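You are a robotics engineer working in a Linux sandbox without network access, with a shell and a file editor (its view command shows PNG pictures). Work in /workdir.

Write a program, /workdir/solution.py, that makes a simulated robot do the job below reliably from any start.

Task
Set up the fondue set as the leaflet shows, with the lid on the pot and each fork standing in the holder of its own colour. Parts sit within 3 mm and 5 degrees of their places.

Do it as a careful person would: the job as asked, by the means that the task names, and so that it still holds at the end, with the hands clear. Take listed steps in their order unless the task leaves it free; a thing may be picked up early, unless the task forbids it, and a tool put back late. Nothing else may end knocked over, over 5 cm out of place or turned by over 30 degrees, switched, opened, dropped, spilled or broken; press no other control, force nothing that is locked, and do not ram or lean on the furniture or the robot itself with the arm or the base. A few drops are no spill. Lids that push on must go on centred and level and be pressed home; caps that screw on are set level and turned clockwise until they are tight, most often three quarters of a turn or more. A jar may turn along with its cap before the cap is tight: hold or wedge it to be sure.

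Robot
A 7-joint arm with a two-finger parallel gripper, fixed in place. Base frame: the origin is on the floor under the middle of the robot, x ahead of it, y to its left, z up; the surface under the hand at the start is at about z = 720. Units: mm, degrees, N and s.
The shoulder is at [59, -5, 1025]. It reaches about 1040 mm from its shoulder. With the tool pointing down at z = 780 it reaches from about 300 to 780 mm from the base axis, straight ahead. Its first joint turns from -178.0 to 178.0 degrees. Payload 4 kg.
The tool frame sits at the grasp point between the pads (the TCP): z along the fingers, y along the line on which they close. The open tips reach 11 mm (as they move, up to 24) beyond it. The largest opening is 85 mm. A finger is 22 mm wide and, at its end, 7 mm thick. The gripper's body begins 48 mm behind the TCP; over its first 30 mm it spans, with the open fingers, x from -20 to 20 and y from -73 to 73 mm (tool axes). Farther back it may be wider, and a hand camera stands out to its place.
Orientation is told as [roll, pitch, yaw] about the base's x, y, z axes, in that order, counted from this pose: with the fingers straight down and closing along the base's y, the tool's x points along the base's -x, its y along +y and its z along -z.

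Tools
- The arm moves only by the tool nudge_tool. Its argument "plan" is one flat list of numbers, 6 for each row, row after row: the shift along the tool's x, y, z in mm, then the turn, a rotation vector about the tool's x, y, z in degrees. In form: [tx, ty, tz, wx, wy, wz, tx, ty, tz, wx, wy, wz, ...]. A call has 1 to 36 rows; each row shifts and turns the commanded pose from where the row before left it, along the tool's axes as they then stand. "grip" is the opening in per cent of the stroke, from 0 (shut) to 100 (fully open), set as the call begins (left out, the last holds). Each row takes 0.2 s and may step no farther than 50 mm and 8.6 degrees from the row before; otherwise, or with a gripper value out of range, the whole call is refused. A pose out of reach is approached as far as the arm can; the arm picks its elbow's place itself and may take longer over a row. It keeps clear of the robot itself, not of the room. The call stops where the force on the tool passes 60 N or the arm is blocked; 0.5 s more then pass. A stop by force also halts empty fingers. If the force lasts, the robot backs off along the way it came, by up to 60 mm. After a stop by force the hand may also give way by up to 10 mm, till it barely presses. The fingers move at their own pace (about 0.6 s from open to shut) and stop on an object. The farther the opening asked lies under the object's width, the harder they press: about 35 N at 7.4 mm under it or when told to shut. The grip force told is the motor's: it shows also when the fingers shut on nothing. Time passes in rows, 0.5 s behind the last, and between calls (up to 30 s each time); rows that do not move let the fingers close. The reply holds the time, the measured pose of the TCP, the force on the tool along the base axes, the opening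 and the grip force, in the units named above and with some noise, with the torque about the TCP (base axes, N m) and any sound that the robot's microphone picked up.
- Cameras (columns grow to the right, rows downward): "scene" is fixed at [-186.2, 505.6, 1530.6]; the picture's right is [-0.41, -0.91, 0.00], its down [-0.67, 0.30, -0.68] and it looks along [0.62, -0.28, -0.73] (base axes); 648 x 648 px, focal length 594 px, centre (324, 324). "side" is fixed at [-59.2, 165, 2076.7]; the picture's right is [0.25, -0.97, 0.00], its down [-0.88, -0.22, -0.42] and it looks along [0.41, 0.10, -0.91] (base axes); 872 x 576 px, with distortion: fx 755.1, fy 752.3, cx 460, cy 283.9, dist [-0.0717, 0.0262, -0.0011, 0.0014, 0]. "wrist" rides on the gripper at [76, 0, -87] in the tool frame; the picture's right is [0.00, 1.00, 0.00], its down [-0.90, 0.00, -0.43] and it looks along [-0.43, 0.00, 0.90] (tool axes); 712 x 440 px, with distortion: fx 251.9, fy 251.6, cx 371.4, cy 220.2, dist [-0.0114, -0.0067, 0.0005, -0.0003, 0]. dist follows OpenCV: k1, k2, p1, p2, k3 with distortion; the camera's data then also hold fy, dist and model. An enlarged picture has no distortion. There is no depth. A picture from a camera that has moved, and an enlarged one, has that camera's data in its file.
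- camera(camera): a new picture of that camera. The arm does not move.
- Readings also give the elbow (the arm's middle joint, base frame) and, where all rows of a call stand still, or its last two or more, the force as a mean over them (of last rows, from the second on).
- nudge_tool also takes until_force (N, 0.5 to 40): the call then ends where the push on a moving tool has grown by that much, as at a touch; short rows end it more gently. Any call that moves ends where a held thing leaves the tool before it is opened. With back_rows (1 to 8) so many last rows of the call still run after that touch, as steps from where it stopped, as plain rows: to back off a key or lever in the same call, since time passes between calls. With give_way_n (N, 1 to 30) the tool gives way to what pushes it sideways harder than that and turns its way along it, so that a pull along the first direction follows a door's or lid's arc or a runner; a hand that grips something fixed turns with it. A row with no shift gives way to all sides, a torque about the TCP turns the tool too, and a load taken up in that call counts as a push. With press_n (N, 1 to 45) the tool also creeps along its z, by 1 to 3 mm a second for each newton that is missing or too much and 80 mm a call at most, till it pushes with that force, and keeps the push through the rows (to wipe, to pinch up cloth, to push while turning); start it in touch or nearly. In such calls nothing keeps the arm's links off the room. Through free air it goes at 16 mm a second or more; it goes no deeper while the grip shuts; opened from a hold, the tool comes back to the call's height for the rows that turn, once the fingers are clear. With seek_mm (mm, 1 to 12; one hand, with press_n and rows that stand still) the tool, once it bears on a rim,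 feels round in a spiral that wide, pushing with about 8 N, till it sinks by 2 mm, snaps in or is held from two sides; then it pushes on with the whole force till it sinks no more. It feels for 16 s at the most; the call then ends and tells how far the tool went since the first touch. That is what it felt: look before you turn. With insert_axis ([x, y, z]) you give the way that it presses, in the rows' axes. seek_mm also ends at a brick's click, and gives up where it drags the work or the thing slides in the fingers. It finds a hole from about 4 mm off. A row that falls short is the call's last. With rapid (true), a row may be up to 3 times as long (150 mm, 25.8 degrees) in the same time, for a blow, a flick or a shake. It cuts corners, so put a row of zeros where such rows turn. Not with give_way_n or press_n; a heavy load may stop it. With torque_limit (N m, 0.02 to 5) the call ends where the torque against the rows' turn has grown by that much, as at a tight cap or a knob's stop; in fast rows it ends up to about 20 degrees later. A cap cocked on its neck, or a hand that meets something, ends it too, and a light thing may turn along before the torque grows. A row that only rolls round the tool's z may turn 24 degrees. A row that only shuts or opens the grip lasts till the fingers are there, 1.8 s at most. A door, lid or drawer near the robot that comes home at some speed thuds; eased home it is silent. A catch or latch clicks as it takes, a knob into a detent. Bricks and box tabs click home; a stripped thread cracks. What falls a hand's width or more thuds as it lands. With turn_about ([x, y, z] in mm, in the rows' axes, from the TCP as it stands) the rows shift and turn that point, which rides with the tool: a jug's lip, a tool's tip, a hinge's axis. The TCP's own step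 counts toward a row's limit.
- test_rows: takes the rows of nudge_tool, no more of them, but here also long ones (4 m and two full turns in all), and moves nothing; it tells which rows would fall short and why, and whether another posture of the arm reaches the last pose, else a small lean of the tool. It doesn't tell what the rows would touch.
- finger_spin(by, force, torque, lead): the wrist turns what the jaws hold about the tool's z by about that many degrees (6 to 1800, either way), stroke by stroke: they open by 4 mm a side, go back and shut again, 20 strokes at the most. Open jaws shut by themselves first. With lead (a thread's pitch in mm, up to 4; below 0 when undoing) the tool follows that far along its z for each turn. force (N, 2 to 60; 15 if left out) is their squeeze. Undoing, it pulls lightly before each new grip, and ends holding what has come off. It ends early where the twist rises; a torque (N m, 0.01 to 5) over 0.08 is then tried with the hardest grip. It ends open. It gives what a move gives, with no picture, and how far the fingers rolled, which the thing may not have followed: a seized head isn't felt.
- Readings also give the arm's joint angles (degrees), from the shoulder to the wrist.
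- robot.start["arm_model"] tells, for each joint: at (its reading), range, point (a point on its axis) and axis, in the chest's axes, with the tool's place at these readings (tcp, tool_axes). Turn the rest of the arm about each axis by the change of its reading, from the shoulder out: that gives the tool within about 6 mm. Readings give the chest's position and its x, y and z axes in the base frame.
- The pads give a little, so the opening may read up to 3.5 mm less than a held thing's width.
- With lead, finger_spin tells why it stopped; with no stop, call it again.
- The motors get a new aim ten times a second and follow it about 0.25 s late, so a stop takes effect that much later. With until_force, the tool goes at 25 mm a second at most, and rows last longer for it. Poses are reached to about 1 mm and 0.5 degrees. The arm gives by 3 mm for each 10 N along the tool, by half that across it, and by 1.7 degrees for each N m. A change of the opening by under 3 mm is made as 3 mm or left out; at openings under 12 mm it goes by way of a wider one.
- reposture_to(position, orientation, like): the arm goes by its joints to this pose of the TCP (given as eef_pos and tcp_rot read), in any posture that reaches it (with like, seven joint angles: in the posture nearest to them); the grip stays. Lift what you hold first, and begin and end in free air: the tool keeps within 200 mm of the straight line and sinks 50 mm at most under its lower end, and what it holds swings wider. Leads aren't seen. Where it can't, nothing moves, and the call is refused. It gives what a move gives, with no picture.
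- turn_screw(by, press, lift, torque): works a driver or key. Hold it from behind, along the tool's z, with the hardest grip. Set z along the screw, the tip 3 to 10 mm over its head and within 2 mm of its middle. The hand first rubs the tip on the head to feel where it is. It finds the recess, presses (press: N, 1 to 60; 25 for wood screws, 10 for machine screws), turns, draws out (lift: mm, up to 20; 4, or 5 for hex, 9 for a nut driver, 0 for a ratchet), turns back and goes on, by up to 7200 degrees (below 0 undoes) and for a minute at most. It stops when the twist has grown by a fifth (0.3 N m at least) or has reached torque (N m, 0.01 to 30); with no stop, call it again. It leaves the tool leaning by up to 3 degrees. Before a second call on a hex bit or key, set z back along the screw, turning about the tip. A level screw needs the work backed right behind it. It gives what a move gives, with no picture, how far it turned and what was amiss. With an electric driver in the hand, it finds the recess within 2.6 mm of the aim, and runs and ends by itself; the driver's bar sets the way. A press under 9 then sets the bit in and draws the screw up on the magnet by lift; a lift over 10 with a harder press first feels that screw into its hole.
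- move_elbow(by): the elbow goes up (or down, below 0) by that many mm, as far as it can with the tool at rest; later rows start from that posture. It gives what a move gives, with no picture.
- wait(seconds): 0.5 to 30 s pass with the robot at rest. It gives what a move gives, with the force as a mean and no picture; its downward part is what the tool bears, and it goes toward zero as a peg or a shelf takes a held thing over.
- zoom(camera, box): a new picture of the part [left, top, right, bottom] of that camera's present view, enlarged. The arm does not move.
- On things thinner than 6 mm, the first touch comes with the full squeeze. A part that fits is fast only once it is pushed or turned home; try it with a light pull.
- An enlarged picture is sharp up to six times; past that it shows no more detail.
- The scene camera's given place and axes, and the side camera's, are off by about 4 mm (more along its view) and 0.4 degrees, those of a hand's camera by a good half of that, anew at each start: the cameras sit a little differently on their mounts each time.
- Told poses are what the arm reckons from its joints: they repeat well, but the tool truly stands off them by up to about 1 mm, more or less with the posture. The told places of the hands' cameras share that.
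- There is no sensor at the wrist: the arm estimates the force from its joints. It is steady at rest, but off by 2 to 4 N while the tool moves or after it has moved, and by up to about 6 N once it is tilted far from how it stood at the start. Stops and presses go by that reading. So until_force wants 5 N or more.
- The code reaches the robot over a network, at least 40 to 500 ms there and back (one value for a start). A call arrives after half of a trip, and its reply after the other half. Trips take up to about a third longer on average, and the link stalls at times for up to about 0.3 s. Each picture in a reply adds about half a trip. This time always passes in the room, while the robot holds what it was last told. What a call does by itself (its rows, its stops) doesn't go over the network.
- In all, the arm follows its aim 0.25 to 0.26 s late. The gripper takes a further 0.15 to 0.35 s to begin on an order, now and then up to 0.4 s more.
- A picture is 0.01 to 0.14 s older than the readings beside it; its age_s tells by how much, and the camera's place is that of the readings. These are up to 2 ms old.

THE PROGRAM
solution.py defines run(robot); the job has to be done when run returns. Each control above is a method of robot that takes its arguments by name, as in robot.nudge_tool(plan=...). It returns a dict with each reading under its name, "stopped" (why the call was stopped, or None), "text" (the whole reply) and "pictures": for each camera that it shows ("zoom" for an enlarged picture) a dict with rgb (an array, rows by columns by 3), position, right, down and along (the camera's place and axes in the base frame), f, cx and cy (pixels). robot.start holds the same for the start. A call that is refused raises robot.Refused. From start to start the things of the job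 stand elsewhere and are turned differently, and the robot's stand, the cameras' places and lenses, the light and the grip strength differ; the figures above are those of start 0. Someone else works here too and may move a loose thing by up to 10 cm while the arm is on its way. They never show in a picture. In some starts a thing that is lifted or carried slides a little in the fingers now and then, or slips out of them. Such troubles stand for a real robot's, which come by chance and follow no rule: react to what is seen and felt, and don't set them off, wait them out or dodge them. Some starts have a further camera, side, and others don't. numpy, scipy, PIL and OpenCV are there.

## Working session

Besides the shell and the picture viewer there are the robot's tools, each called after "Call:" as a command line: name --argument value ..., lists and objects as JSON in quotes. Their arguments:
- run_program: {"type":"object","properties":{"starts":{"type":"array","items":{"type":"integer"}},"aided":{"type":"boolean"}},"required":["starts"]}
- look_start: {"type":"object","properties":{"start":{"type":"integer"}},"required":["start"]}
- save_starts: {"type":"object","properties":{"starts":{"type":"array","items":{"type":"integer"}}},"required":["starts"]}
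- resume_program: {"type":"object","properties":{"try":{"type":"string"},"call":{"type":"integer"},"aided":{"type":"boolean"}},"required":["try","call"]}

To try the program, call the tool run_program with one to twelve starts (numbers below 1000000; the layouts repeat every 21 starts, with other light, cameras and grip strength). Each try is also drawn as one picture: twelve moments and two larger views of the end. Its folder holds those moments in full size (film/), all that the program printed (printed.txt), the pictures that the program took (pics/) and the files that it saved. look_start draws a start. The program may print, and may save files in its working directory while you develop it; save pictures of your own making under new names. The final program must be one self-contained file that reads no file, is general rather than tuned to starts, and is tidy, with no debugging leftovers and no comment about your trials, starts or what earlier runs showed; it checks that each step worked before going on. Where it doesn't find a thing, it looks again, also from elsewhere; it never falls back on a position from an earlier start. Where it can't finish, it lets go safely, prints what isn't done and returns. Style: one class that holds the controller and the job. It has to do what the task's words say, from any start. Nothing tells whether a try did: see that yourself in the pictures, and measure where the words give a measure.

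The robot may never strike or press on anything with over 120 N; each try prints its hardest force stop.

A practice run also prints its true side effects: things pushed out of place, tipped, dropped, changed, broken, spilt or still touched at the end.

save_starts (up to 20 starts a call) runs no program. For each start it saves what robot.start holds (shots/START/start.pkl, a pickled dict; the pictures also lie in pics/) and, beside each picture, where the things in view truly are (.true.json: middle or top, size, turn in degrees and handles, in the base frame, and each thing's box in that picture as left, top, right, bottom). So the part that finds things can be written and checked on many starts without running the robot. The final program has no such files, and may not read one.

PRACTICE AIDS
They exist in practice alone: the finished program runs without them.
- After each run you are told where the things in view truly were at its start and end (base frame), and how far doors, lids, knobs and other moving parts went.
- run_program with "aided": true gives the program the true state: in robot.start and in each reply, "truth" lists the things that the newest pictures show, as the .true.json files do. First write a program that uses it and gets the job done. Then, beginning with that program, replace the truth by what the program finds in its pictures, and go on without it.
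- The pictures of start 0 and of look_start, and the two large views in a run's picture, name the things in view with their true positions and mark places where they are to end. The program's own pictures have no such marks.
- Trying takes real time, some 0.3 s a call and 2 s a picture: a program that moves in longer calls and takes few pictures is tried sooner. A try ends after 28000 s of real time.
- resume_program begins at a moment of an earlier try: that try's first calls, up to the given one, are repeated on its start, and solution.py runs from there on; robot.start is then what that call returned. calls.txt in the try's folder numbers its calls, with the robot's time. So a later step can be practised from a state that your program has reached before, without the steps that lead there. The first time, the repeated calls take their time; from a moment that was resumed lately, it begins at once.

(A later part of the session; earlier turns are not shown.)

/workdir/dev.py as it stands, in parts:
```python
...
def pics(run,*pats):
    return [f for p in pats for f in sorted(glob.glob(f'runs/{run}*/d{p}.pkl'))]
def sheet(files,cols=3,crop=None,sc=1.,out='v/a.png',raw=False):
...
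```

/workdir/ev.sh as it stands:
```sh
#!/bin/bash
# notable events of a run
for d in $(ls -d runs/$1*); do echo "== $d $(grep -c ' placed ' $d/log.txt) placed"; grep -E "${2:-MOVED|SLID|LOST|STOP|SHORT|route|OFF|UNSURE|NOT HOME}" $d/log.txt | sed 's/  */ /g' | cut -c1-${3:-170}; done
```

```bash
cd /workdir && ./ev.sh 017 "MOVED|LOST|STOP|SHORT|route|OFF|UNSE|NOT HOME|again|closely|spare|review" 190
```

```text
== runs/017_start21 15 placed
 102.1 #38 SHORT [237.42 43.9 140.39 23.4 0.13 -51.56] [75.9, 20.6, -10.0, 144.8, 80.0, 26.1, -142.9]
 107.8 #39 SHORT [215.33 71.08 129.8 20.45 0.46 -44.87] [25.7, 55.5, -86.0, 145.0, 86.8, 79.2, -143.8]
 107.8 #39 spare [(30, [180.0, 297.0, 720.0], 0), (30, [180.0, 297.0, 720.0], 0)]
 123.0 #48 UNSEATED cup [-198.9 -223.02 -8.95 -0.12 -0.14 29.58] TRUE-mine [-0.7 -0.4 -0.3] tilt 0/0.2
 177.7 #75 STOP stopped in row 5: the held thing left the tool; the [283.0, 282.7, 848.7] [0.9, -0.3, 0.5] 32.4
 177.7 #75 LOST tin [283. 282.7 848.7]
 186.0 #78 MOVED fuel tin [272.0, 278.0, 766.0] -> [260.0, 277.0, 738.0] tilt 0 job tin tcp [187.6, 305.0, 1060.9]
 192.3 #82 review rack 0.0 0.09
 192.3 #82 again tin [(0.48, [260.0, 276.0, 739.0], 2), (0.48, [260.0, 276.0, 738.0], 1), (0.48, [260.0, 276.0, 739.0], 2), (0.47, [261.0, 275.0, 742.0], 6), (0.2, [264.0, 273.0, 779.0], 12)
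 206.0 #88 closely tin 0.62 [260.14 277.13 738.06] TRUE-mine [-0.1 -0.1 -0.1] tilt 0/0.7
 206.0 #88 UNSEATED tin [-128.66 -181.5 -12.44 0.64 -0.31 44.68] TRUE-mine [-0.1 -0.1 -0.1] tilt 0/0.7
== runs/017_start22 15 placed
 231.1 #93 TRUE-mine [ 1.4 0.9 -3.7] in tool [-0.2 -1.2 3.8] tilt 4/0.2 OFF
 237.1 #96 STOP stopped in row 5: the force on the tool changed by a [586.5, 332.4, 834.2] [0.6, -0.1, -0.8] 9.9
 237.1 #96 NOT HOME
 244.5 #101 TRUE-mine [ 0.7 -0.6 -3.9] in tool [-0.5 0.4 4. ] tilt 2/0.6 OFF
 352.7 #145 placed third leg [-0.99 0.27 0.52 0.59 -1.8 -0.34] TRUE-mine [-3. -2.8 -0.4] tilt 2/1.9 OFF
 424.8 #173 STOP stopped in row 4: the held thing left the tool; the [699.3, 133.0, 886.8] [-0.2, -0.9, -0.8] 0.0
 424.8 #173 LOST pot [699.3 133. 886.8]
 430.9 #176 MOVED fondue pot [696.0, 197.0, 768.0] -> [705.0, 147.0, 751.0] tilt 0 job pot tcp [630.5, 269.5, 1060.2]
 438.8 #180 review block 0.0 0.02
 438.8 #180 again pot [(0.59, [705.0, 146.0, 751.0], 0), (0.59, [705.0, 146.0, 751.0], 0), (0.43, [705.0, 146.0, 751.0], 0), (0.24, [704.0, 152.0, 807.0], 7), (0.09, [675.0, 158.0, 776.0], 3
 455.7 #186 closely pot 0.61 [705.04 146.1 750.69] TRUE-mine [-0. 0.9 0.3] tilt 0/0.1
 455.7 #186 UNSEATED pot [ -10.34 -279.71 -98.08 -0.01 -0.16 108.59] TRUE-mine [-0. 0.9 0.3] tilt 0/0.1
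 480.3 #195 STOP stopped in row 6: the held thing left the tool; the [711.6, 210.7, 897.4] [0.9, -0.6, 0.3] 0.0
 480.3 #195 LOST pot [711.6 210.7 897.4]
 485.8 #198 MOVED fondue pot [706.0, 150.0, 751.0] -> [701.0, 231.0, 751.0] tilt 0 job pot tcp [644.2, 225.8, 1060.6]
 493.8 #202 review block 0.0 0.04
 493.8 #202 again pot [(0.63, [701.0, 230.0, 751.0], 0), (0.63, [701.0, 230.0, 751.0], 0), (0.63, [701.0, 230.0, 751.0], 0), (0.2, [696.0, 216.0, 786.0], 6), (0.16, [694.0, 244.0, 803.0], 15
 511.2 #208 closely pot 0.57 [701.19 230.09 750.77] TRUE-mine [-0.2 0.9 0.2] tilt 0/0.2
 511.2 #208 UNSEATED pot [ 46.51 -217.71 -98.01 -0.05 -0.26 115.98] TRUE-mine [-0.2 0.9 0.2] tilt 0/0.2
 568.6 #232 STOP stopped in row 4: the held thing left the tool; the [600.4, 58.1, 785.5] [1.7, -0.8, 0.2] 0.0
 568.6 #232 LOST lid [600.4 58.1 785.5]
 583.0 #239 review rack 0.0 0.0
 583.0 #239 review block 0.0 0.03
 583.0 #239 again lid [(0.81, [600.0, 60.0, 740.0], 0), (0.81, [600.0, 60.0, 740.0], 0), (0.81, [600.0, 60.0, 740.0], 0), (0.81, [600.0, 60.0, 740.0], 0), (0.81, [600.0, 60.0, 740.0], 0)] [(
 598.5 #245 closely lid 0.77 [600.02 59.4 740.02] TRUE-mine [ 1. 0.6 -0. ] tilt 0/0.1
 598.5 #245 UNSEATED lid [ 266.37 -145.84 -154.04 0.1 0.11 44.88] TRUE-mine [ 1. 0.6 -0. ] tilt 0/0.1
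== runs/017_start23 15 placed
 157.2 #61 STOP stopped in row 13: the force on the tool changed by [533.4, 249.0, 781.8] [-2.4, 1.2, 1.1] 44.4
 599.6 #258 STOP stopped in row 21: the force on the tool changed by [432.0, 236.4, 881.7] [0.6, 1.9, 2.2] 12.8
== runs/017_start24 15 placed
 483.4 #255 STOP stopped in row 21: the force on the tool changed by [377.6, 306.9, 880.5] [0.5, 1.0, 1.3] 12.9
== runs/017_start25 15 placed
 225.0 #114 STOP stopped in row 6: the force on the tool changed by a [517.9, 413.0, 829.0] [1.3, -1.0, 4.6] 9.9
 225.0 #114 NOT HOME
 235.5 #122 STOP stopped in row 8: the force on the tool changed by a [516.4, 413.8, 826.6] [1.4, -0.6, 3.0] 9.9
 248.1 #127 UNSEATED second leg [-8.38 -0.54 -4.16 -0.07 4.93 -0.1 ] TRUE-mine [ 2.6 -6.4 5.9] tilt 16/4.9 OFF
 254.1 #130 TRUE-mine [ 2.2 -7.6 6.1] tilt 16/5.9 OFF
 261.2 #135 TRUE-mine [-1.7 -7. 29.9] in tool [ -9.6 -2.9 -29.1] tilt 15/8.4 OFF
 266.6 #139 TRUE-mine [ 1.8 -3. -3. ] in tool [-3.4 1.2 2.9] tilt 8/8.1 OFF
 271.9 #142 STOP stopped in row 6: the force on the tool changed by a [518.0, 416.4, 826.1] [1.6, 0.0, 2.7] 9.9
 271.9 #142 NOT HOME
 277.6 #147 TRUE-mine [ 3.5 -7.4 -0.6] in tool [-8.1 1.6 -0.6] tilt 3/6.5 OFF
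 282.3 #150 STOP stopped in row 7: the force on the tool changed by a [517.8, 413.6, 822.7] [1.0, 0.0, 1.2] 9.9
 291.6 #155 UNSEATED second leg [-4.36 0.63 -1.81 0.92 -0.02 -1.2 ] TRUE-mine [ 2.1 -7.2 1.6] tilt 14/0.9 OFF
 296.2 #158 TRUE-mine [ 2.4 -7. 1.6] tilt 14/1.5 OFF
 302.7 #162 TRUE-mine [ 2.1 -3.1 2. ] in tool [-3.5 1.4 -2.1] tilt 14/7.3 OFF
 345.2 #186 STOP stopped in row 6: the force on the tool changed by a [480.5, 291.3, 828.5] [-0.3, 0.1, 1.3] 9.9
 345.2 #186 NOT HOME
 369.6 #200 SHORT [-264.55 -174.36 -46.14 4.41 19.43 -129.04] [24.1, 61.3, -8.2, 58.6, 11.7, 76.2, -66.9]
 453.5 #243 LOST lid [589.7 55.8 809. ]
 458.6 #246 MOVED pot lid [590.0, 56.0, 740.0] -> [611.0, 121.0, 740.0] tilt 0 job lid tcp [539.9, 141.0, 1061.1]
 464.9 #250 review rack 0.0 0.0
 464.9 #250 again lid [(0.76, [612.0, 121.0, 741.0], 0), (0.76, [612.0, 121.0, 741.0], 0), (0.76, [612.0, 121.0, 741.0], 0), (0.39, [610.0, 119.0, 755.0], 5), (0.33, [536.0, 343.0, 897.0], 5
 477.1 #256 closely lid 0.63 [611.33 120.74 740.36] TRUE-mine [-0.3 0.3 -0.4] tilt 0/0.1
 477.1 #256 UNSEATED lid [ 213.51 -94.71 -154.09 -0.02 -0.1 46.72] TRUE-mine [-0.3 0.3 -0.4] tilt 0/0.1
 721.0 #383 MOVED yellow fondue fork [437.0, 379.0, 812.0] -> [437.0, 382.0, 811.0] tilt 3 job red fork tcp [463.5, 415.3, 939.8]
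== runs/017_start26 15 placed
 568.3 #237 MOVED yellow fondue fork [202.0, 271.0, 808.0] -> [201.0, 268.0, 808.0] tilt 5 job orange fork tcp [215.0, 298.0, 930.8]
== runs/017_start27 15 placed
 148.7 #62 STOP stopped in row 13: the force on the tool changed by [471.8, 220.9, 783.7] [2.8, -1.1, 1.0] 44.5
 342.8 #166 STOP stopped in row 4: the held thing left the tool; the [712.8, 181.5, 893.6] [0.3, -2.8, 0.6] 0.0
 342.8 #166 LOST pot [712.8 181.5 893.6]
 347.8 #169 MOVED fondue pot [702.0, 120.0, 768.0] -> [715.0, 172.0, 751.0] tilt 0 job pot tcp [645.1, 200.3, 1060.1]
 354.1 #173 review block 0.0 0.03
 354.1 #173 again pot [(0.66, [715.0, 171.0, 751.0], 0), (0.66, [715.0, 171.0, 751.0], 0), (0.66, [715.0, 171.0, 751.0], 0), (0.26, [709.0, 163.0, 806.0], 13), (0.15, [723.0, 187.0, 800.0], 
 369.0 #179 closely pot 0.57 [715.17 171.55 751.21] TRUE-mine [-0.2 0.4 -0.2] tilt 0/0.3
 369.0 #179 UNSEATED pot [ 125.72 -215.01 -97.97 -0.01 0.33 130.42] TRUE-mine [-0.2 0.4 -0.2] tilt 0/0.3
== runs/017_start28 1 placed
 114.8 #50 MOVED fuel tin [376.0, 135.0, 738.0] -> [335.0, 201.0, 738.0] tilt 0 job tin tcp [377.9, 133.3, 808.3]
 114.8 #50 LOST tin [377.9 133.3 808.3]
 119.7 #53 MOVED fuel tin [335.0, 201.0, 738.0] -> [327.0, 213.0, 738.0] tilt 0 job tin tcp [305.9, 201.1, 1060.9]
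 125.5 #57 review pot 0.0 0.04
 125.5 #57 again tin [(0.68, [327.0, 212.0, 739.0], 1), (0.68, [327.0, 212.0, 739.0], 1), (0.68, [327.0, 212.0, 739.0], 1), (0.38, [436.0, 82.0, 746.0], 102), (0.28, [324.0, 209.0, 760.0], 1
 139.4 #63 closely tin 0.69 [327.73 212.96 738.54] TRUE-mine [-0.7 0. -0.5] tilt 0/0.3
 139.4 #63 UNSEATED tin [ -34.5 -180.39 -12.59 -0.22 0.22 45.03] TRUE-mine [-0.7 0. -0.5] tilt 0/0.3
 156.0 #71 SHORT [35.9 5.22 -3.88 0.01 -0.38 -0.3 ] [175.3, -72.3, 91.7, 96.7, 72.7, 86.3, -46.5]
 157.2 #72 SHORT [33.51 3.25 -2.49 0.01 -0.38 -0.8 ] [175.4, -72.2, 91.7, 96.0, 72.5, 86.4, -46.3]
 157.2 #72 spare [(43, [378.0, 134.0, 720.0], 0), (43, [378.0, 134.0, 720.0], 0)]
 170.6 #78 STOP stopped in row 13: the force on the tool changed by [378.0, 133.2, 768.3] [1.4, -0.6, 1.1] 44.9
 173.3 #81 UNSEATED tin [ 57.57 -200.85 -12.35 -0.06 -0. -0.2 ] TRUE-mine [-0.2 -0.3 -0.8] tilt 0/0.1
 189.9 #89 SHORT [ 13.74 -21.15 -1.04 -0.03 -0.34 -0.31] [175.3, -72.0, 92.2, 94.0, 72.6, 86.6, -88.7]
 191.1 #90 SHORT [ 13.45 -20.45 -1.35 -0.03 -0.34 -0.31] [175.4, -72.0, 92.2, 93.9, 72.6, 86.5, -88.6]
 191.1 #90 spare [(42, [378.0, 134.0, 720.0], 0), (42, [378.0, 134.0, 720.0], 0)]
 204.7 #96 STOP stopped in row 13: the force on the tool changed by [377.6, 133.3, 768.9] [1.1, -1.5, 2.3] 44.9
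 207.4 #99 UNSEATED tin [ 57.14 -201.32 -12.33 -0.03 0.01 0.19] TRUE-mine [-0.6 -0.3 -0.8] tilt 0/0.0
 224.0 #107 SHORT [ 17.18 -17.91 -2.16 -0.33 -0.23 -1.2 ] [175.3, -74.1, 89.7, 93.8, 74.5, 89.1, -75.5]
 225.2 #108 SHORT [ 16.03 -17.88 -1.14 -0.43 -0.23 -1.2 ] [175.3, -74.0, 89.7, 93.5, 74.4, 89.1, -75.2]
 225.2 #108 spare [(43, [378.0, 134.0, 720.0], 0), (43, [378.0, 134.0, 720.0], 0)]
 242.0 #117 UNSEATED tin [ 57.56 -201.07 -12.42 -0.07 0. 0.5 ] TRUE-mine [-0.1 -0.2 -0.7] tilt 0/0.1
 258.6 #125 SHORT [25.97 -0.44 -1.99 0.31 -0.33 -4.11] [175.5, -73.6, 90.4, 93.6, 73.7, 88.7, -33.0]
 259.9 #126 SHORT [24.81 -1.66 -1.43 -0.09 -0.44 -3.71] [175.3, -73.8, 90.1, 93.2, 73.6, 88.7, -32.0]
 259.9 #126 spare [(43, [378.0, 134.0, 720.0], 0), (43, [378.0, 134.0, 720.0], 0)]
 277.0 #135 UNSEATED tin [ 56.8 -200.72 -12.23 -0.08 -0.02 0.19] TRUE-mine [-0.8 0. -0.9] tilt 0/0.1
 293.9 #143 SHORT [24.19 -6.05 -1.62 0.13 -0.22 -3.12] [175.4, -72.2, 92.2, 94.1, 72.8, 86.5, -46.8]
 295.1 #144 SHORT [24.75 -6.23 -1.61 0.03 -0.22 -3.12] [175.3, -71.4, 93.0, 94.2, 72.0, 85.6, -46.5]
 295.1 #144 spare [(42, [378.0, 134.0, 720.0], 0), (42, [378.0, 134.0, 720.0], 0)]
 311.9 #153 UNSEATED tin [ 56.75 -200.82 -12.36 -0.02 -0.01 -0.02] TRUE-mine [-0.7 0.1 -0.8] tilt 0/0.0
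 311.9 #153 STOPPED the tin could not be put in its place
== runs/017_start29 0 placed
 98.9 #32 MOVED burner cup [309.0, 237.0, 734.0] -> [348.0, 281.0, 734.0] tilt 0 job cup tcp [309.1, 237.3, 796.4]
 98.9 #32 LOST cup [309.1 237.3 796.4]
 115.0 #39 review rack 0.0 0.09
 115.0 #39 again cup [(0.67, [473.0, 70.0, 734.0], 0), (0.59, [347.0, 281.0, 736.0], 1), (0.59, [347.0, 281.0, 736.0], 1), (0.52, [515.0, 282.0, 744.0], 26), (0.34, [473.0, 71.0, 749.0], 101
 129.2 #45 closely cup 0.44 [472.04 69.17 737.01] TRUE-mine [-124. 211.8 -3. ] tilt 0/7.4 OFF
 129.2 #45 UNSEATED cup [ 118.32 -180.54 -5.93 -0.17 7.56 44.96] TRUE-mine [-124. 211.8 -3. ] tilt 0/7.4 OFF
 137.3 #48 LOST cup [466.9 69.7 802.1]
 148.3 #52 SHORT [-75.96 55.65 -0.65 0.11 0. -0.03] [167.3, 5.8, 153.8, 112.5, -1.6, 57.8, -3.6]
 153.5 #55 SHORT [96.08 81.61 -0.23 0.11 0. -0.03] [163.2, 14.3, 167.2, 122.0, -7.7, 57.5, 16.7]
 155.1 #56 SHORT [96.4 81.76 -0.35 0.11 0. -0.03] [163.2, 14.3, 167.2, 122.1, -7.7, 57.4, 16.7]
 155.1 #57 review pot 0.0 0.02
 155.1 #57 review rack 0.0 0.08
 155.1 #57 again cup [(0.58, [471.0, 70.0, 736.0], 4), (0.57, [471.0, 70.0, 736.0], 4), (0.57, [471.0, 70.0, 736.0], 4), (0.51, [514.0, 282.0, 744.0], 26), (0.38, [376.0, 159.0, 740.0], 15)]
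 160.9 #58 SHORT [ 98.21 -89.29 109.08 0.12 -15. -0.16] [163.2, 14.3, 167.2, 122.1, -7.7, 57.4, 16.7]
 162.4 #59 SHORT [ 98.21 -89.29 109.08 0.12 -15. -0.16] [163.2, 14.3, 167.2, 122.1, -7.7, 57.4, 16.7]
 164.5 #61 SHORT [ 21.14 -9.05 88.57 0.12 -15. -0.16] [163.2, 14.3, 167.2, 122.1, -7.7, 57.4, 16.7]
 166.0 #62 SHORT [ 21.14 -9.05 88.57 0.12 -15. -0.16] [163.2, 14.3, 167.2, 122.1, -7.7, 57.4, 16.7]
 168.1 #64 SHORT [ 98.61 70.71 109.47 0.12 -15. -0.16] [163.2, 14.3, 167.2, 122.1, -7.7, 57.4, 16.7]
 169.6 #65 SHORT [ 98.61 70.71 109.47 0.12 -15. -0.16] [163.2, 14.3, 167.2, 122.1, -7.7, 57.4, 16.7]
 169.6 #66 closely cup 0.58 [470.84 69.14 735.25] TRUE-mine [-122.8 211.9 -1.3] tilt 0/3.2 OFF
 169.6 #66 UNSEATED cup [ 118.56 -180.15 -7.79 2.99 1.33 44.83] TRUE-mine [-122.8 211.9 -1.3] tilt 0/3.2 OFF
 175.1 #68 SHORT [ 66.27 -5.48 263.89 0.07 -15.03 24.82] [163.2, 14.3, 167.2, 122.1, -7.7, 57.4, 16.7]
 176.6 #69 SHORT [ 66.27 -5.48 263.89 0.07 -15.03 24.82] [163.2, 14.3, 167.2, 122.1, -7.7, 57.4, 16.7]
 176.6 #69 LOST cup [ 341.2 38.9 1035.1]
 184.0 #73 SHORT [-74.94 53.54 -1.55 -0.09 -0.2 -0.05] [170.2, 6.1, 157.1, 112.9, -1.7, 57.5, -3.1]
 189.2 #76 SHORT [94.5 81.3 -0.15 -0.01 0.3 0.05] [163.0, 14.1, 167.1, 121.7, -7.7, 58.0, 17.0]
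 190.6 #77 SHORT [94.71 81.44 0.1 0.09 0.2 0.05] [163.0, 14.2, 167.1, 121.7, -7.7, 57.9, 17.0]
 190.6 #78 review pot 0.0 0.0
 190.6 #78 review rack 0.0 0.09
 190.6 #78 again cup [(0.6, [471.0, 70.0, 735.0], 4), (0.58, [471.0, 70.0, 735.0], 3), (0.55, [471.0, 69.0, 735.0], 4), (0.46, [512.0, 281.0, 743.0], 25), (0.33, [647.0, 21.0, 794.0], 91)] [
 196.7 #79 SHORT [ 98.51 -89.32 109.96 0.1 -14.8 -0.05] [163.0, 14.2, 167.1, 121.7, -7.7, 57.9, 17.0]
 198.2 #80 SHORT [ 98.51 -89.32 109.96 0.1 -14.8 -0.05] [163.0, 14.2, 167.1, 121.7, -7.7, 57.9, 17.0]
 200.2 #82 SHORT [ 21.22 -9.23 89.68 0.1 -14.8 -0.05] [163.0, 14.2, 167.1, 121.7, -7.7, 57.9, 17.0]
 201.7 #83 SHORT [ 21.22 -9.23 89.68 0.1 -14.8 -0.05] [163.0, 14.2, 167.1, 121.7, -7.7, 57.9, 17.0]
 203.7 #85 SHORT [ 98.61 70.68 110.27 0.1 -14.8 -0.05] [163.0, 14.2, 167.1, 121.7, -7.7, 57.9, 17.0]
 205.2 #86 SHORT [ 98.61 70.68 110.27 0.1 -14.8 -0.05] [163.0, 14.2, 167.1, 121.7, -7.7, 57.9, 17.0]
 205.2 #87 closely cup 0.57 [470.82 68.96 734.74] TRUE-mine [-122.8 212. -0.7] tilt 0/2.0 OFF
 205.2 #87 UNSEATED cup [ 118.89 -180.48 -8.31 1.9 0.79 44.83] TRUE-mine [-122.8 212. -0.7] tilt 0/2.0 OFF
 210.7 #89 SHORT [ 66.7 -6.68 265.24 0.84 -14.61 9.86] [163.0, 14.2, 167.1, 121.7, -7.7, 57.9, 17.0]
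 212.2 #90 SHORT [ 66.7 -6.68 265.24 0.84 -14.61 9.86] [163.0, 14.2, 167.1, 121.7, -7.7, 57.9, 17.0]
 212.2 #90 LOST cup [ 341.4 38.6 1036.3]
 219.4 #94 SHORT [-74.51 52.33 -1.07 -0.09 -0. -0.03] [170.8, 6.0, 158.0, 112.9, -1.8, 57.7, -2.8]
 224.6 #97 SHORT [95.32 81.19 -0.76 -0.19 -0. -0.03] [163.3, 14.3, 167.6, 122.0, -8.0, 57.6, 17.3]
 226.1 #98 SHORT [93.41 81.42 0.11 -0.09 -0. -0.03] [163.2, 14.1, 167.4, 121.7, -7.9, 57.7, 17.2]
 226.1 #99 review pot 0.0 0.0
 226.1 #99 review rack 0.0 0.09
 226.1 #99 again cup [(0.59, [471.0, 70.0, 736.0], 5), (0.58, [471.0, 70.0, 736.0], 4), (0.57, [471.0, 70.0, 736.0], 5), (0.47, [514.0, 281.0, 743.0], 25), (0.33, [469.0, 68.0, 748.0], 84)] 
 231.8 #100 SHORT [ 96.41 -89.31 110.47 -0.08 -15. -0.16] [163.2, 14.2, 167.4, 121.8, -7.9, 57.7, 17.2]
 233.3 #101 SHORT [ 96.41 -89.31 110.47 -0.08 -15. -0.16] [163.2, 14.2, 167.4, 121.8, -7.9, 57.7, 17.2]
 235.4 #103 SHORT [ 19.37 -9.1 89.68 -0.08 -15. -0.16] [163.2, 14.2, 167.4, 121.8, -7.9, 57.7, 17.2]
 236.9 #104 SHORT [ 19.37 -9.1 89.68 -0.08 -15. -0.16] [163.2, 14.2, 167.4, 121.8, -7.9, 57.7, 17.2]
 238.9 #106 SHORT [ 96.87 70.69 110.31 -0.08 -15. -0.16] [163.2, 14.2, 167.4, 121.8, -7.9, 57.7, 17.2]
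 240.4 #107 SHORT [ 96.87 70.69 110.31 -0.08 -15. -0.16] [163.2, 14.2, 167.4, 121.8, -7.9, 57.7, 17.2]
 240.4 #108 closely cup 0.59 [469.57 69.19 735.8 ] TRUE-mine [-121.6 211.8 -1.8] tilt 0/3.3 OFF
 240.4 #108 UNSEATED cup [ 117.54 -181.08 -7.24 2.82 1.81 44.82] TRUE-mine [-121.6 211.8 -1.8] tilt 0/3.3 OFF
 246.1 #110 SHORT [ 63.9 -4.94 264.28 1.89 -15.27 9.96] [163.2, 14.2, 167.4, 121.8, -7.9, 57.7, 17.2]
 247.6 #111 SHORT [ 63.9 -4.94 264.28 1.89 -15.27 9.96] [163.2, 14.2, 167.4, 121.8, -7.9, 57.7, 17.2]
 247.6 #111 LOST cup [ 342.7 38.9 1036.6]
 255.1 #115 SHORT [-75.37 54.15 -0.81 -0.08 -0.1 -0.09] [171.1, 6.1, 157.8, 112.8, -1.6, 57.8, -3.3]
 260.9 #118 SHORT [79.46 72.33 -1.08 0.07 0.3 0.11] [172.3, 11.2, 175.1, 119.5, -4.8, 57.4, 14.5]
 262.4 #119 SHORT [79.73 72.48 -0.87 0.07 0.2 0.11] [172.3, 11.3, 175.1, 119.6, -4.8, 57.3, 14.5]
 262.4 #120 review pot 0.0 0.0
 262.4 #120 review rack 0.0 0.09
 262.4 #120 again cup [(0.65, [471.0, 70.0, 736.0], 6), (0.59, [471.0, 70.0, 736.0], 5), (0.58, [471.0, 70.0, 736.0], 5), (0.45, [511.0, 280.0, 743.0], 25), (0.32, [468.0, 67.0, 748.0], 83)]
 267.9 #121 SHORT [ 84.54 -98.44 109.25 0.1 -14.8 -0.01] [172.3, 11.3, 175.1, 119.6, -4.8, 57.3, 14.5]
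 269.4 #122 SHORT [ 84.54 -98.44 109.25 0.1 -14.8 -0.01] [172.3, 11.3, 175.1, 119.6, -4.8, 57.3, 14.5]
 271.5 #124 SHORT [ 7.19 -18.4 88.96 0.1 -14.8 -0.01] [172.3, 11.3, 175.1, 119.6, -4.8, 57.3, 14.5]
 272.9 #125 SHORT [ 7.19 -18.4 88.96 0.1 -14.8 -0.01] [172.3, 11.3, 175.1, 119.6, -4.8, 57.3, 14.5]
 275.0 #127 SHORT [ 84.54 61.56 109.53 0.1 -14.8 -0.01] [172.3, 11.3, 175.1, 119.6, -4.8, 57.3, 14.5]
 276.5 #128 SHORT [ 84.54 61.56 109.53 0.1 -14.8 -0.01] [172.3, 11.3, 175.1, 119.6, -4.8, 57.3, 14.5]
 276.5 #129 closely cup 0.6 [470.07 68.85 735.54] TRUE-mine [-122.1 212.2 -1.5] tilt 0/3.8 OFF
 276.5 #129 UNSEATED cup [ 117.9 -181.13 -7.49 2.61 2.96 44.83] TRUE-mine [-122.1 212.2 -1.5] tilt 0/3.8 OFF
 282.3 #131 SHORT [ 53.96 -13.5 264.14 2.4 -16.17 10.15] [172.3, 11.3, 175.1, 119.6, -4.8, 57.3, 14.5]
 283.8 #132 SHORT [ 53.96 -13.5 264.14 2.4 -16.17 10.15] [172.3, 11.3, 175.1, 119.6, -4.8, 57.3, 14.5]
 283.8 #132 LOST cup [ 356.1 32.1 1039.2]
 286.8 #134 SHORT [ 61.98 -90.02 -0.88 0.06 0.3 0.16] [172.2, 9.3, 170.6, 117.0, -4.0, 57.6, 9.6]
 288.3 #135 SHORT [ 62.19 -90.08 -0.72 0.06 0.2 0.16] [172.2, 9.3, 170.6, 117.1, -4.1, 57.6, 9.7]
 293.4 #139 SHORT [90.04 78.29 -0.76 -0.22 -0.1 0.07] [165.1, 13.5, 169.4, 121.4, -7.4, 57.4, 17.1]
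 294.9 #140 SHORT [90.34 78.43 -0.79 -0.22 -0.1 0.07] [165.1, 13.6, 169.4, 121.5, -7.4, 57.4, 17.0]
 294.9 #141 review pot 0.0 0.0
 294.9 #141 review rack 0.0 0.1
 294.9 #141 again cup [(0.61, [470.0, 69.0, 736.0], 6), (0.61, [471.0, 69.0, 736.0], 6), (0.6, [471.0, 69.0, 737.0], 6), (0.58, [468.0, 68.0, 756.0], 10), (0.51, [509.0, 275.0, 745.0], 30)] 
 300.9 #142 SHORT [ 93.73 -91.62 110.02 -0.2 -15.1 0.03] [165.1, 13.6, 169.4, 121.5, -7.4, 57.4, 17.0]
 302.3 #143 SHORT [ 93.73 -91.62 110.02 -0.2 -15.1 0.03] [165.1, 13.6, 169.4, 121.5, -7.4, 57.4, 17.0]
 304.4 #145 SHORT [ 16.49 -11.7 88.9 -0.2 -15.1 0.03] [165.1, 13.6, 169.4, 121.5, -7.4, 57.4, 17.0]
 305.9 #146 SHORT [ 16.49 -11.7 88.9 -0.2 -15.1 0.03] [165.1, 13.6, 169.4, 121.5, -7.4, 57.4, 17.0]
 307.9 #148 SHORT [ 93.72 68.38 109.46 -0.2 -15.1 0.03] [165.1, 13.6, 169.4, 121.5, -7.4, 57.4, 17.0]
 309.4 #149 SHORT [ 93.72 68.38 109.46 -0.2 -15.1 0.03] [165.1, 13.6, 169.4, 121.5, -7.4, 57.4, 17.0]
 309.4 #150 closely cup 0.59 [469.66 68.74 735.24] TRUE-mine [-121.7 212.3 -1.2] tilt 0/3.1 OFF
 309.4 #150 UNSEATED cup [ 117.91 -181.45 -7.8 2.43 2.02 44.79] TRUE-mine [-121.7 212.3 -1.2] tilt 0/3.1 OFF
 309.4 #150 STOPPED the cup could not be put in its place
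== runs/017_start31 15 placed
== runs/017_start32 15 placed
 535.4 #277 STOP stopped in row 21: the force on the tool changed by [488.9, 246.4, 879.6] [-0.3, -0.5, 0.3] 12.7
== runs/017_start33 15 placed
 122.5 #39 STOP stopped in row 2: the held thing left the tool; the [566.4, 233.6, 788.9] [0.8, -0.2, 0.4] 43.3
 122.5 #39 LOST cup [566.4 233.6 788.9]
 128.7 #42 MOVED burner cup [566.0, 233.0, 784.0] -> [566.0, 233.0, 743.0] tilt 0 job cup tcp [491.2, 298.0, 1060.4]
 136.4 #46 again cup [(0.67, [493.0, 52.0, 738.0], 9), (0.64, [493.0, 51.0, 738.0], 10), (0.51, [566.0, 233.0, 745.0], 0), (0.51, [566.0, 233.0, 745.0], 0), (0.51, [566.0, 233.0, 745.0], 0)]
 150.9 #52 closely cup 0.43 [493.95 52.29 735.6 ] TRUE-mine [ 72.1 180.7 7.4] tilt 0/4.3 OFF
 150.9 #52 UNSEATED cup [ 77.92 -179.41 -7.31 -2.16 3.8 45.3 ] TRUE-mine [ 72.1 180.7 7.4] tilt 0/4.3 OFF
 159.7 #55 LOST cup [497.6 52.5 797. ]
 174.0 #62 review pot 0.0 0.04
 174.0 #62 again cup [(0.62, [494.0, 52.0, 736.0], 5), (0.58, [566.0, 233.0, 745.0], 1), (0.58, [567.0, 233.0, 745.0], 1), (0.57, [567.0, 233.0, 745.0], 1), (0.53, [495.0, 52.0, 738.0], 10)]
 189.7 #68 closely cup 0.47 [495.45 51.65 735.63] TRUE-mine [ 70.5 181.3 7.4] tilt 0/4.3 OFF
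 189.7 #68 UNSEATED cup [ 79.2 -178.57 -7.28 -0.92 4.35 45.56] TRUE-mine [ 70.5 181.3 7.4] tilt 0/4.3 OFF
 198.5 #71 LOST cup [500.7 50.8 797.2]
 213.6 #78 review pot 0.0 0.04
 213.6 #78 again cup [(0.57, [566.0, 231.0, 748.0], 1), (0.56, [566.0, 232.0, 748.0], 1), (0.56, [495.0, 53.0, 737.0], 7), (0.56, [566.0, 232.0, 748.0], 1), (0.53, [495.0, 53.0, 738.0], 11)]
 230.3 #84 closely cup 0.67 [566.58 233.47 743.43] TRUE-mine [-0.6 -0.5 -0.4] tilt 0/0.3
 412.3 #171 STOP stopped in row 11: the force on the tool changed by [513.7, 179.8, 815.7] [-0.1, 0.0, 1.2] 9.9
 523.8 #220 STOP stopped in row 8: the held thing left the tool; the [651.6, 8.4, 930.7] [2.3, -2.5, 1.3] 0.0
 523.8 #220 LOST lid [651.6 8.4 930.7]
 529.1 #223 MOVED pot lid [656.0, -34.0, 760.0] -> [656.0, -28.0, 740.0] tilt 0 job lid tcp [608.7, 97.7, 1060.9]
 537.0 #227 review rack 0.0 0.0
 537.0 #227 review block 0.0 0.0
 537.0 #227 again lid [(0.77, [656.0, -27.0, 740.0], 0), (0.77, [656.0, -27.0, 740.0], 0), (0.76, [656.0, -27.0, 740.0], 0), (0.76, [656.0, -27.0, 740.0], 0), (0.18, [654.0, -27.0, 772.0], 1
 551.0 #233 closely lid 0.71 [656.13 -27.83 740.75] TRUE-mine [-0.1 -0.2 -0.7] tilt 0/0.5
 551.0 #233 UNSEATED lid [ 249.32 -118.28 -153.7 0.31 0.37 45.54] TRUE-mine [-0.1 -0.2 -0.7] tilt 0/0.5
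```

```bash
cd /workdir && grep -E "#(8[0-9]|9[0-9]|10[0-5]) " runs/017_start22/log.txt | sed 's/  */ /g' | cut -c1-150 | sed -n 3,22p; echo; grep -E "#(10[0-9]|11[0-9]|12[0-7]) " runs/017_start25/log.txt | sed 's/  */ /g' | cut -c1-150; echo;  grep -E "#(17[5-9]|18[0-9]|19[0-9]|20[0-2]) " runs/017_start25/log.txt | sed 's/  */ /g' | cut -c1-150
```

```text
 204.7 #81 grasp first leg twist -6.54 lean 15.38 bend 62.46 width 10 cost 0.0
 213.0 #84 fit first leg [ 1.87 0.15 0.07 0.21 -1.35 0.41] support 0.79
 213.0 #84 TRUE-mine [-0.1 0. 1. ] tilt 4/3.3
 220.7 #87 gripped 9.9 [ 0.74 -0.33 -0.4 -0.03 0.16 -0.07] [1.2, 0.2, 0.3] 22.1
 222.6 #89 hold firm [-0.05 -0.21 -0.19 -0.5 0.03 -0.37] foot [-0.01 0.7 -0.18] [0.63 0.59 0.56 0.64 0.54 0.41 0.38] 9.9
 222.6 #89 TRUE-mine [-1.2 0.3 0.8] in tool [-0.4 -1. -0.9] tilt 4/3.2
 222.6 #89 lower first leg twist -47.36 lean 20.14 bend 40.46
 222.6 #89 way 40 0
 231.1 #93 hold firm [-0.26 -0.22 -0.4 -0.15 0.27 -0.29] foot [ 0.1 0.19 -0.21] [0.6 0.52 0.65 0.63 0.51 0.45 0.43] 9.9
 231.1 #93 TRUE-mine [ 1.4 0.9 -3.7] in tool [-0.2 -1.2 3.8] tilt 4/0.2 OFF
 231.1 #94 fit base [-0.23 -0.26 -0.27 -0.07 0. -0.1 ] support 0.82
 237.1 #96 STOP stopped in row 5: the force on the tool changed by a [586.5, 332.4, 834.2] [0.6, -0.1, -0.8] 9.9
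 237.1 #96 lowered [ 0.27 1.3 21.05 0.24 -0.15 0.02] [0.6, -0.1, -0.8] [-0.06, 0.06, -0.12] -54.9
 237.1 #96 NOT HOME
 239.0 #97 way 40 0
 244.5 #101 hold firm [-0.25 -0.66 -0.32 0.25 -0.31 0.17] foot [-0.66 -1.11 -0.55] [0.62 0.55 0.61 0.64 0.51 0.51 0.45] 9.9
 244.5 #101 TRUE-mine [ 0.7 -0.6 -3.9] in tool [-0.5 0.4 4. ] tilt 2/0.6 OFF
 244.5 #102 fit base [ 0.08 -0.03 -0.1 -0.04 0.01 -0.02] support 0.83
 268.8 #105 seek clock: 268.8

 207.0 #102 fit second leg [ 0.88 0.97 0.08 0.12 -0.75 0.45] support 0.74
 207.0 #102 TRUE-mine [0.1 0.2 1.1] tilt 4/4.4
 212.9 #105 gripped 9.9 [-0.42 0.19 -0.08 -0.22 -0.08 0.2 ] [0.9, -1.3, 2.5] 25.0
 214.4 #107 hold firm [ 0.24 -0.04 0.04 0.37 0.64 0.57] foot [ 1. -0.98 0.62] [0.67 0.7 0.7 0.68 0.59 0.43 0.33] 9.9
 214.4 #107 TRUE-mine [ 0.4 -0.5 0.9] in tool [ 0.4 0.7 -0.9] tilt 4/3.7
 214.4 #107 lower second leg twist 61.27 lean 29.28 bend 46.45
 214.4 #107 way 40 0
 220.5 #111 hold firm [ 0.27 -0.25 0.05 1.77 0.59 1.03] foot [ 1. -3.25 0.53] [0.62 0.66 0.63 0.63 0.56 0.47 0.37] 9.9
 220.5 #111 TRUE-mine [2.3 0.6 0.7] in tool [ 0.4 2.4 -0.5] tilt 1/1.5
 220.5 #112 fit base [-0.14 -1.1 -0.36 -0. 0.03 0.09] support 0.73
 225.0 #114 STOP stopped in row 6: the force on the tool changed by a [517.9, 413.0, 829.0] [1.3, -1.0, 4.6] 9.9
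 225.0 #114 lowered [ 0.13 -0.98 16.67 -0.15 -0.17 -0.05] [1.3, -1.0, 4.6] [-0.18, 0.18, 0.0] 72.9
 225.0 #114 NOT HOME
 226.5 #115 way 40 0
 230.7 #119 hold firm [ 0.47 0.09 0.72 -0.05 -0.03 0.36] foot [ 0.44 -0.18 0.69] [0.6 0.66 0.66 0.64 0.61 0.53 0.53] 9.9
 230.7 #119 TRUE-mine [ 1.1 -0.3 2.2] in tool [ 0.6 1.1 -2.2] tilt 4/1.8
 230.7 #120 fit base [-0.16 -0.15 -0.25 -0.01 0.03 0.03] support 0.74
 235.5 #122 STOP stopped in row 8: the force on the tool changed by a [516.4, 413.8, 826.6] [1.4, -0.6, 3.0] 9.9
 244.0 #123 seek clock: 244.0
 245.0 #124 lowered [-8.28 -0.66 -4.19 0.18 0.69 0.28] [0.3, -1.4, 4.2] [-0.09, 0.07, 0.07] 73.7
 248.1 #127 fit second leg [-0.1 0.12 -0. -0.28 4.28 -0.39] support 0.45
 248.1 #127 UNSEATED second leg [-8.38 -0.54 -4.16 -0.07 4.93 -0.1 ] TRUE-mine [ 2.6 -6.4 5.9] tilt 16/4.9 OFF
 248.1 #127 grasp second leg twist 61.09 lean 4.93 bend 65.19 width 10 cost 0.0

 323.2 #175 fit third leg [ 0.59 0.46 0.06 -0.01 -0.36 0.58] support 0.78
 323.2 #175 TRUE-mine [0.4 0.5 1.1] tilt 5/4.7
 328.2 #177 gripped 9.9 [ 0.74 -0.79 -0.42 -0.32 0.15 0.3 ] [1.0, -0.7, 2.8] 25.1
 329.7 #179 hold firm [ 0.06 -0.55 -0.17 -1.81 0.5 -0.5 ] foot [0.66 2.04 0.23] [0.67 0.66 0.67 0.68 0.44 0.39 0.36] 9.9
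 329.7 #179 TRUE-mine [-0.3 1.6 0.1] in tool [ 0.8 -1.4 0.2] tilt 5/4.6
 329.7 #179 lower third leg twist -171.81 lean 29.7 bend 94.61
 329.7 #179 way 80 50
 340.6 #183 hold firm [ 0.07 -0.68 -0.18 -0.93 0.73 -0.49] foot [0.94 0.87 0.47] [0.74 0.73 0.76 0.73 0.55 0.43 0.38] 9.9
 340.6 #183 TRUE-mine [0.7 0.1 0.9] in tool [-0. -0.4 -1. ] tilt 1/0.8
 340.6 #184 fit base [ 0.97 0.8 -0.04 -0. -0.05 0.04] support 0.72
 345.2 #186 STOP stopped in row 6: the force on the tool changed by a [480.5, 291.3, 828.5] [-0.3, 0.1, 1.3] 9.9
 345.2 #186 lowered [-0.33 -0.75 14.85 0.16 -0.09 0.02] [-0.3, 0.1, 1.3] [0.28, 0.07, -0.13] -157.1
 345.2 #186 NOT HOME
 346.9 #187 way 40 0
 351.1 #191 hold firm [ 0. -0.72 -0.42 -0.91 1.21 -0.53] foot [1.44 0.84 0.66] [0.74 0.76 0.76 0.77 0.55 0.44 0.4 ] 9.9
 351.1 #191 TRUE-mine [ 0.3 -0.1 0.2] in tool [ 0. -0.3 -0.2] tilt 1/0.5
 351.1 #192 fit base [-0.04 0.12 -0.07 -0.02 -0.04 0. ] support 0.72
 356.4 #194 lowered [ 0.63 -1.1 -0.25 -0.4 -0.14 0.17] [-3.5, 0.1, 6.6] [0.43, 0.17, -0.05] -156.7
 359.9 #197 fit third leg [-0.82 1.24 0.05 0.52 2.5 -0.21] support 0.73
 359.9 #197 placed third leg [-0.19 0.13 -0.18 0.2 2.33 -0.05] TRUE-mine [-0.2 0.3 0.5] tilt 2/2.3
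 359.9 #197 grasp ring twist 42.56 lean 0.02 bend 62.31 width 32 cost 0.0
 369.6 #200 SHORT [-264.55 -174.36 -46.14 4.41 19.43 -129.04] [24.1, 61.3, -8.2, 58.6, 11.7, 76.2, -66.9]
 377.3 #202 fit ring [-0.05 1.34 -0.17 -0.06 0.1 0.08] support 0.67
 377.3 #202 TRUE-mine [0.5 0. 0.1] tilt 0/0.1
```

```bash
cd /workdir && sed -n 197,203p runs/017_start25/calls.txt | cut -c1-700; python3 -c "
from dev import *
fs=pics('017_start25','*held_second_leg'); print(fs)
sheet(fs[:5]+pics('017_start22','*held_first_leg')[1:2],cols=3,crop=(130,580),sc=1.)
"
```

```text
197 360.0 s zoom
198 361.9 s nudge_tool
199 364.1 s nudge_tool
200 369.6 s nudge_tool
201 377.3 s nudge_tool
202 377.5 s zoom
203 378.8 s nudge_tool
['runs/017_start25/d040_held_second_leg.pkl', 'runs/017_start25/d041_held_second_leg.pkl', 'runs/017_start25/d042_held_second_leg.pkl', 'runs/017_start25/d044_held_second_leg.pkl', 'runs/017_start25/d045_held_second_leg.pkl', 'runs/017_start25/d049_held_second_leg.pkl', 'runs/017_start25/d050_held_second_leg.pkl', 'runs/017_start25/d051_held_second_leg.pkl', 'runs/017_start25/d053_held_second_leg.pkl', 'runs/017_start25/d054_held_second_leg.pkl', 'runs/017_start25/d058_held_second_leg.pkl', 'runs/017_start25/d059_held_second_leg.pkl', 'runs/017_start25/d060_held_second_leg.pkl']
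```

View /workdir/v/a.png

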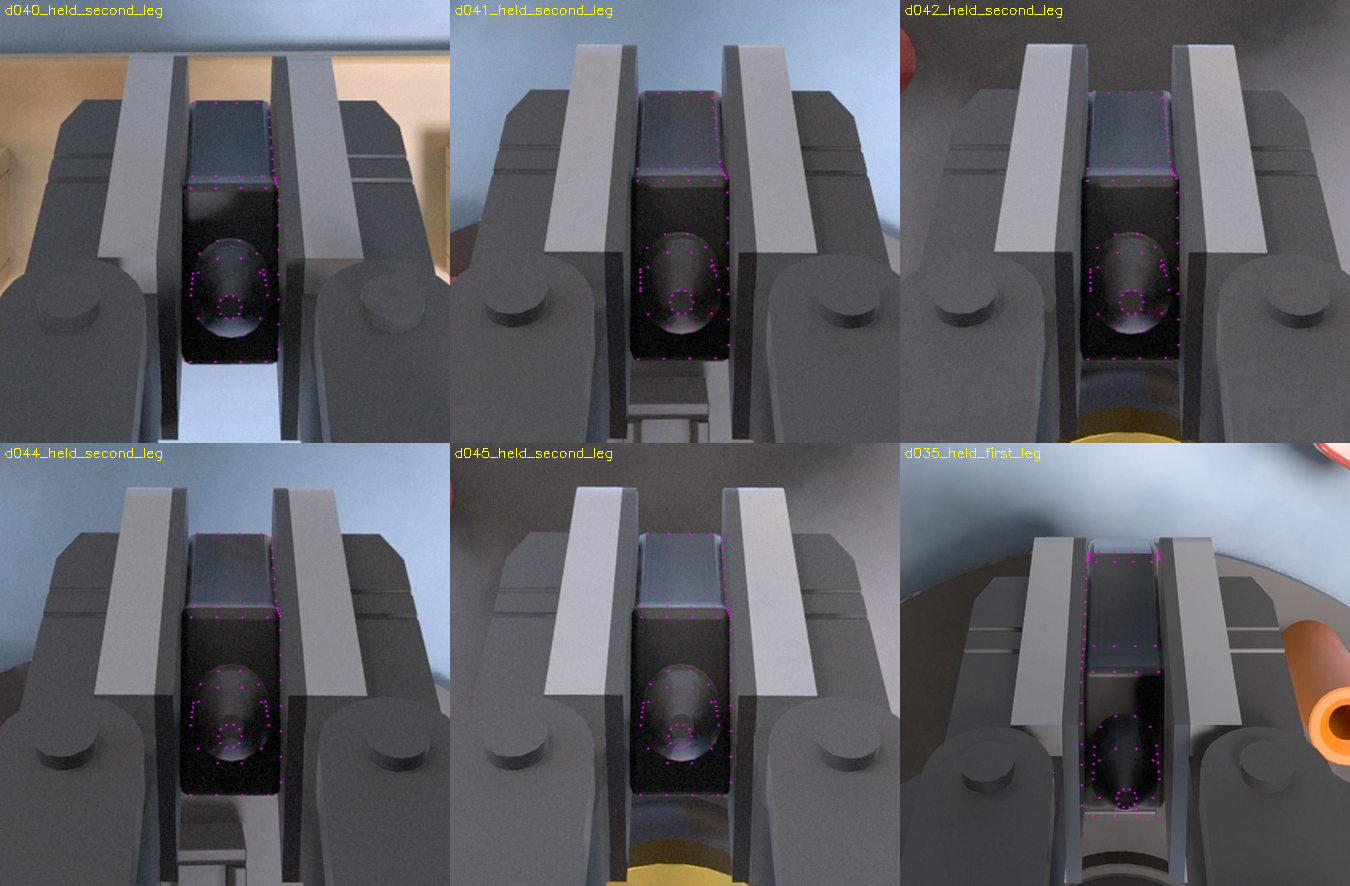

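```bash
cd /workdir && grep -n -A3 '"leg": handling\|"leg": SimpleNamespace\|"leg": part' src_v1/b_models.py runs/015_start9/solution.py | cut -c1-220 | head -20; grep -h "grasp .* leg" runs/013*/log.txt | sed 's/  */ /g' | cut -d' ' -f3- | cut -c1-100 | head -9; grep -h -E "MOVED .*fork|LOST .*fork|STOP.*left" runs/01[0-3]*/log.txt | cut -c1-170
```

```text
src_v1/b_models.py:143:    "leg": handling([hand_pose([12, 0, 84], yaw, lean) for yaw, lean in
src_v1/b_models.py-144-                     ((0, 0), (0, -10), (0, -20), (0, -30), (180, 0), (180, 20), (180, 30))], 10, 28, 55, 18, 360),
src_v1/b_models.py-145-    "ring": handling(by_wall(58, 1.5, 13, [lug + a for lug in (30, 150, 270) for a in range(30, 91, 10)]),
src_v1/b_models.py-146-                     14, 36, 45, 13, 120),
--
runs/015_start9/solution.py:428:    "leg": handling([grasp_of(hand_pose([12, 0, 84], 0, -lean), 10, 12) for lean in (0, 10, 20, 30)]
runs/015_start9/solution.py-429-                    + [grasp_of(hand_pose([12, 0, 84], 180, lean), 10) for lean in (0, 20, 30)]
runs/015_start9/solution.py-430-                    + [grasp for rest, _ in FALLEN["leg"] for grasp in askew(rest, [0], 1.5, 14, (0, 35, 45, 55))],
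runs/015_start9/solution.py-431-                    18, 55, 18, 360),
grasp first leg rating -3.76 18.67 twist 173.58 lean 16.1
grasp second leg rating -3.86 18.81 twist 171.12 lean 16.09
grasp third leg rating 12.66 17.42 twist 165.53 lean 25.88
grasp first leg rating -0.15 21.07 twist 178.47 lean 5.89
grasp second leg rating -0.53 21.41 twist 175.15 lean 6.29
grasp third leg rating 14.58 22.28 twist 170.26 lean 6.3
grasp first leg rating 2.03 21.16 twist 171.67 lean 6.08
grasp second leg rating 2.73 21.31 twist 166.41 lean 6.24
grasp third leg rating 15.38 22.41 twist 164.59 lean 5.91
 139.5    STOP stopped in row 5: the held thing left the tool; the commanded pose is now the measured one [441.1, 249.7, 848.6] [0.1, -1.8, -0.8] 30.4
 543.1    STOP stopped in row 14: the held thing left the tool; the [391.0, 420.5, 1092.0] [0.7, -0.4, -0.1] 0.0
 543.1 LOST orange fork held
 613.2    MOVED yellow fondue fork [384.0, 353.0, 812.0] -> [381.0, 350.0, 812.0] tilt 2 tcp [406.9, 388.1, 938.5]
 343.9    STOP stopped in row 3: the held thing left the tool; the  [250.8, 549.0, 839.2] [0.5, -1.6, 0.5] 0.0
 375.3    STOP stopped in row 3: the held thing left the tool; the  [360.0, 528.3, 831.1] [0.7, 0.1, -0.3] 0.0
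 408.4    STOP stopped in row 3: the held thing left the tool; the  [367.3, 529.2, 839.4] [0.9, 0.6, 0.5] 0.0
 441.9    STOP stopped in row 3: the held thing left the tool; the  [372.9, 532.2, 841.3] [1.8, -0.9, -0.8] 0.0
 521.9    STOP stopped in row 6: the held thing left the tool; the  [553.2, 126.3, 905.6] [-0.4, -1.3, 0.5] 0.0
```

```bash
cd /workdir && cat > solution.py <<'E'
def run(robot):
    print(robot.start["text"][:900])
E
```

```text
(no output)
```

Call:
resume_program --try "017_start25" --call 199

```text
start 25: the program ran to its end; ended at 364 s after 0 calls; force stops 0; side effects: none; picture: runs/018_start25/film.png
truly, at the start (base frame, mm): fondue stand base middle [534.0, 342.0, 749.0], turned -46.0 degrees; burner cup middle [310.0, 299.0, 734.0], turned -54.0 degrees; fuel tin middle [396.0, 210.0, 738.0], turned -13.0 degrees; flame collar middle [474.0, 166.0, 728.0], turned -42.0 degrees; bowed leg middle [501.0, 658.0, 781.0], turned 42.0 degrees; bowed leg middle [536.0, 619.0, 781.0], turned 42.0 degrees; bowed leg middle [571.0, 581.0, 781.0], turned 42.0 degrees; pot ring middle [378.0, 519.0, 725.0], turned -23.0 degrees; fondue pot middle [773.0, 173.0, 751.0], turned -143.0 degrees; pot lid middle [590.0, 56.0, 740.0], turned -14.0 degrees; red fondue fork middle [256.0, 462.0, 808.0], turned -44.0 degrees; yellow fondue fork middle [194.0, 461.0, 808.0], turned -44.0 degrees; green fondue fork middle [286.0, 432.0, 808.0], turned -44.0 degrees; blue fondue fork middle [225.0, 431.0, 808.0], turned -44.0 degrees; white fondue fork middle [256.0, 401.0, 808.0], turned -44.0 degrees; orange fondue fork middle [225.0, 492.0, 808.0], turned -44.0 degrees
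truly, at the end (base frame, mm): fondue stand base middle [534.0, 342.0, 749.0], turned -46.0 degrees; burner cup middle [535.0, 342.0, 743.0], turned -55.0 degrees; fuel tin middle [535.0, 343.0, 751.0], turned -90.0 degrees; flame collar middle [535.0, 342.0, 765.0], turned -46.0 degrees; bowed leg middle [482.0, 292.0, 778.0], turned -136.0 degrees; bowed leg middle [517.0, 413.0, 778.0], turned 104.0 degrees; bowed leg middle [604.0, 321.0, 778.0], turned -16.0 degrees; pot ring middle [378.0, 519.0, 725.0], turned -23.0 degrees; fondue pot middle [773.0, 173.0, 751.0], turned -143.0 degrees; pot lid middle [590.0, 56.0, 740.0], turned -14.0 degrees; red fondue fork middle [256.0, 462.0, 808.0], turned -44.0 degrees; yellow fondue fork middle [194.0, 461.0, 808.0], turned -44.0 degrees; green fondue fork middle [286.0, 432.0, 808.0], turned -44.0 degrees; blue fondue fork middle [225.0, 431.0, 808.0], turned -44.0 degrees; white fondue fork middle [256.0, 401.0, 808.0], turned -44.0 degrees; orange fondue fork middle [225.0, 492.0, 808.0], turned -44.0 degrees
clock: 364.1
eef_pos: [500.8, 308.3, 949.6]
tcp_rot: [-1.1, 28.6, 42.3]
ft_force: [0.4, 0.0, 2.2]
wrist_torque: [0.21, -0.04, -0.14]
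grip_width: 52.4
grasp_force: 0.1
joint angles: [39.4, 61.6, 10.8, 29.2, -3.8, 117.8, -170.2]
elbow: [349.9, 230.9, 1223.9]
out of reach, approached as far as the arm can: row 4 (row 4: joint 6 at its end (1 is at the shoulder); short by 5.0 mm and 1.0 degrees)
joints allow a turn about the tool's z of: [10.0, -350.0]
chest position: [-0.1, 0.1, 1024.8]
chest axes: [[1.0, 0.0, 0.0], [0.0, 1.0, 0.0], [0.0, 0.0, 1.0]]
```

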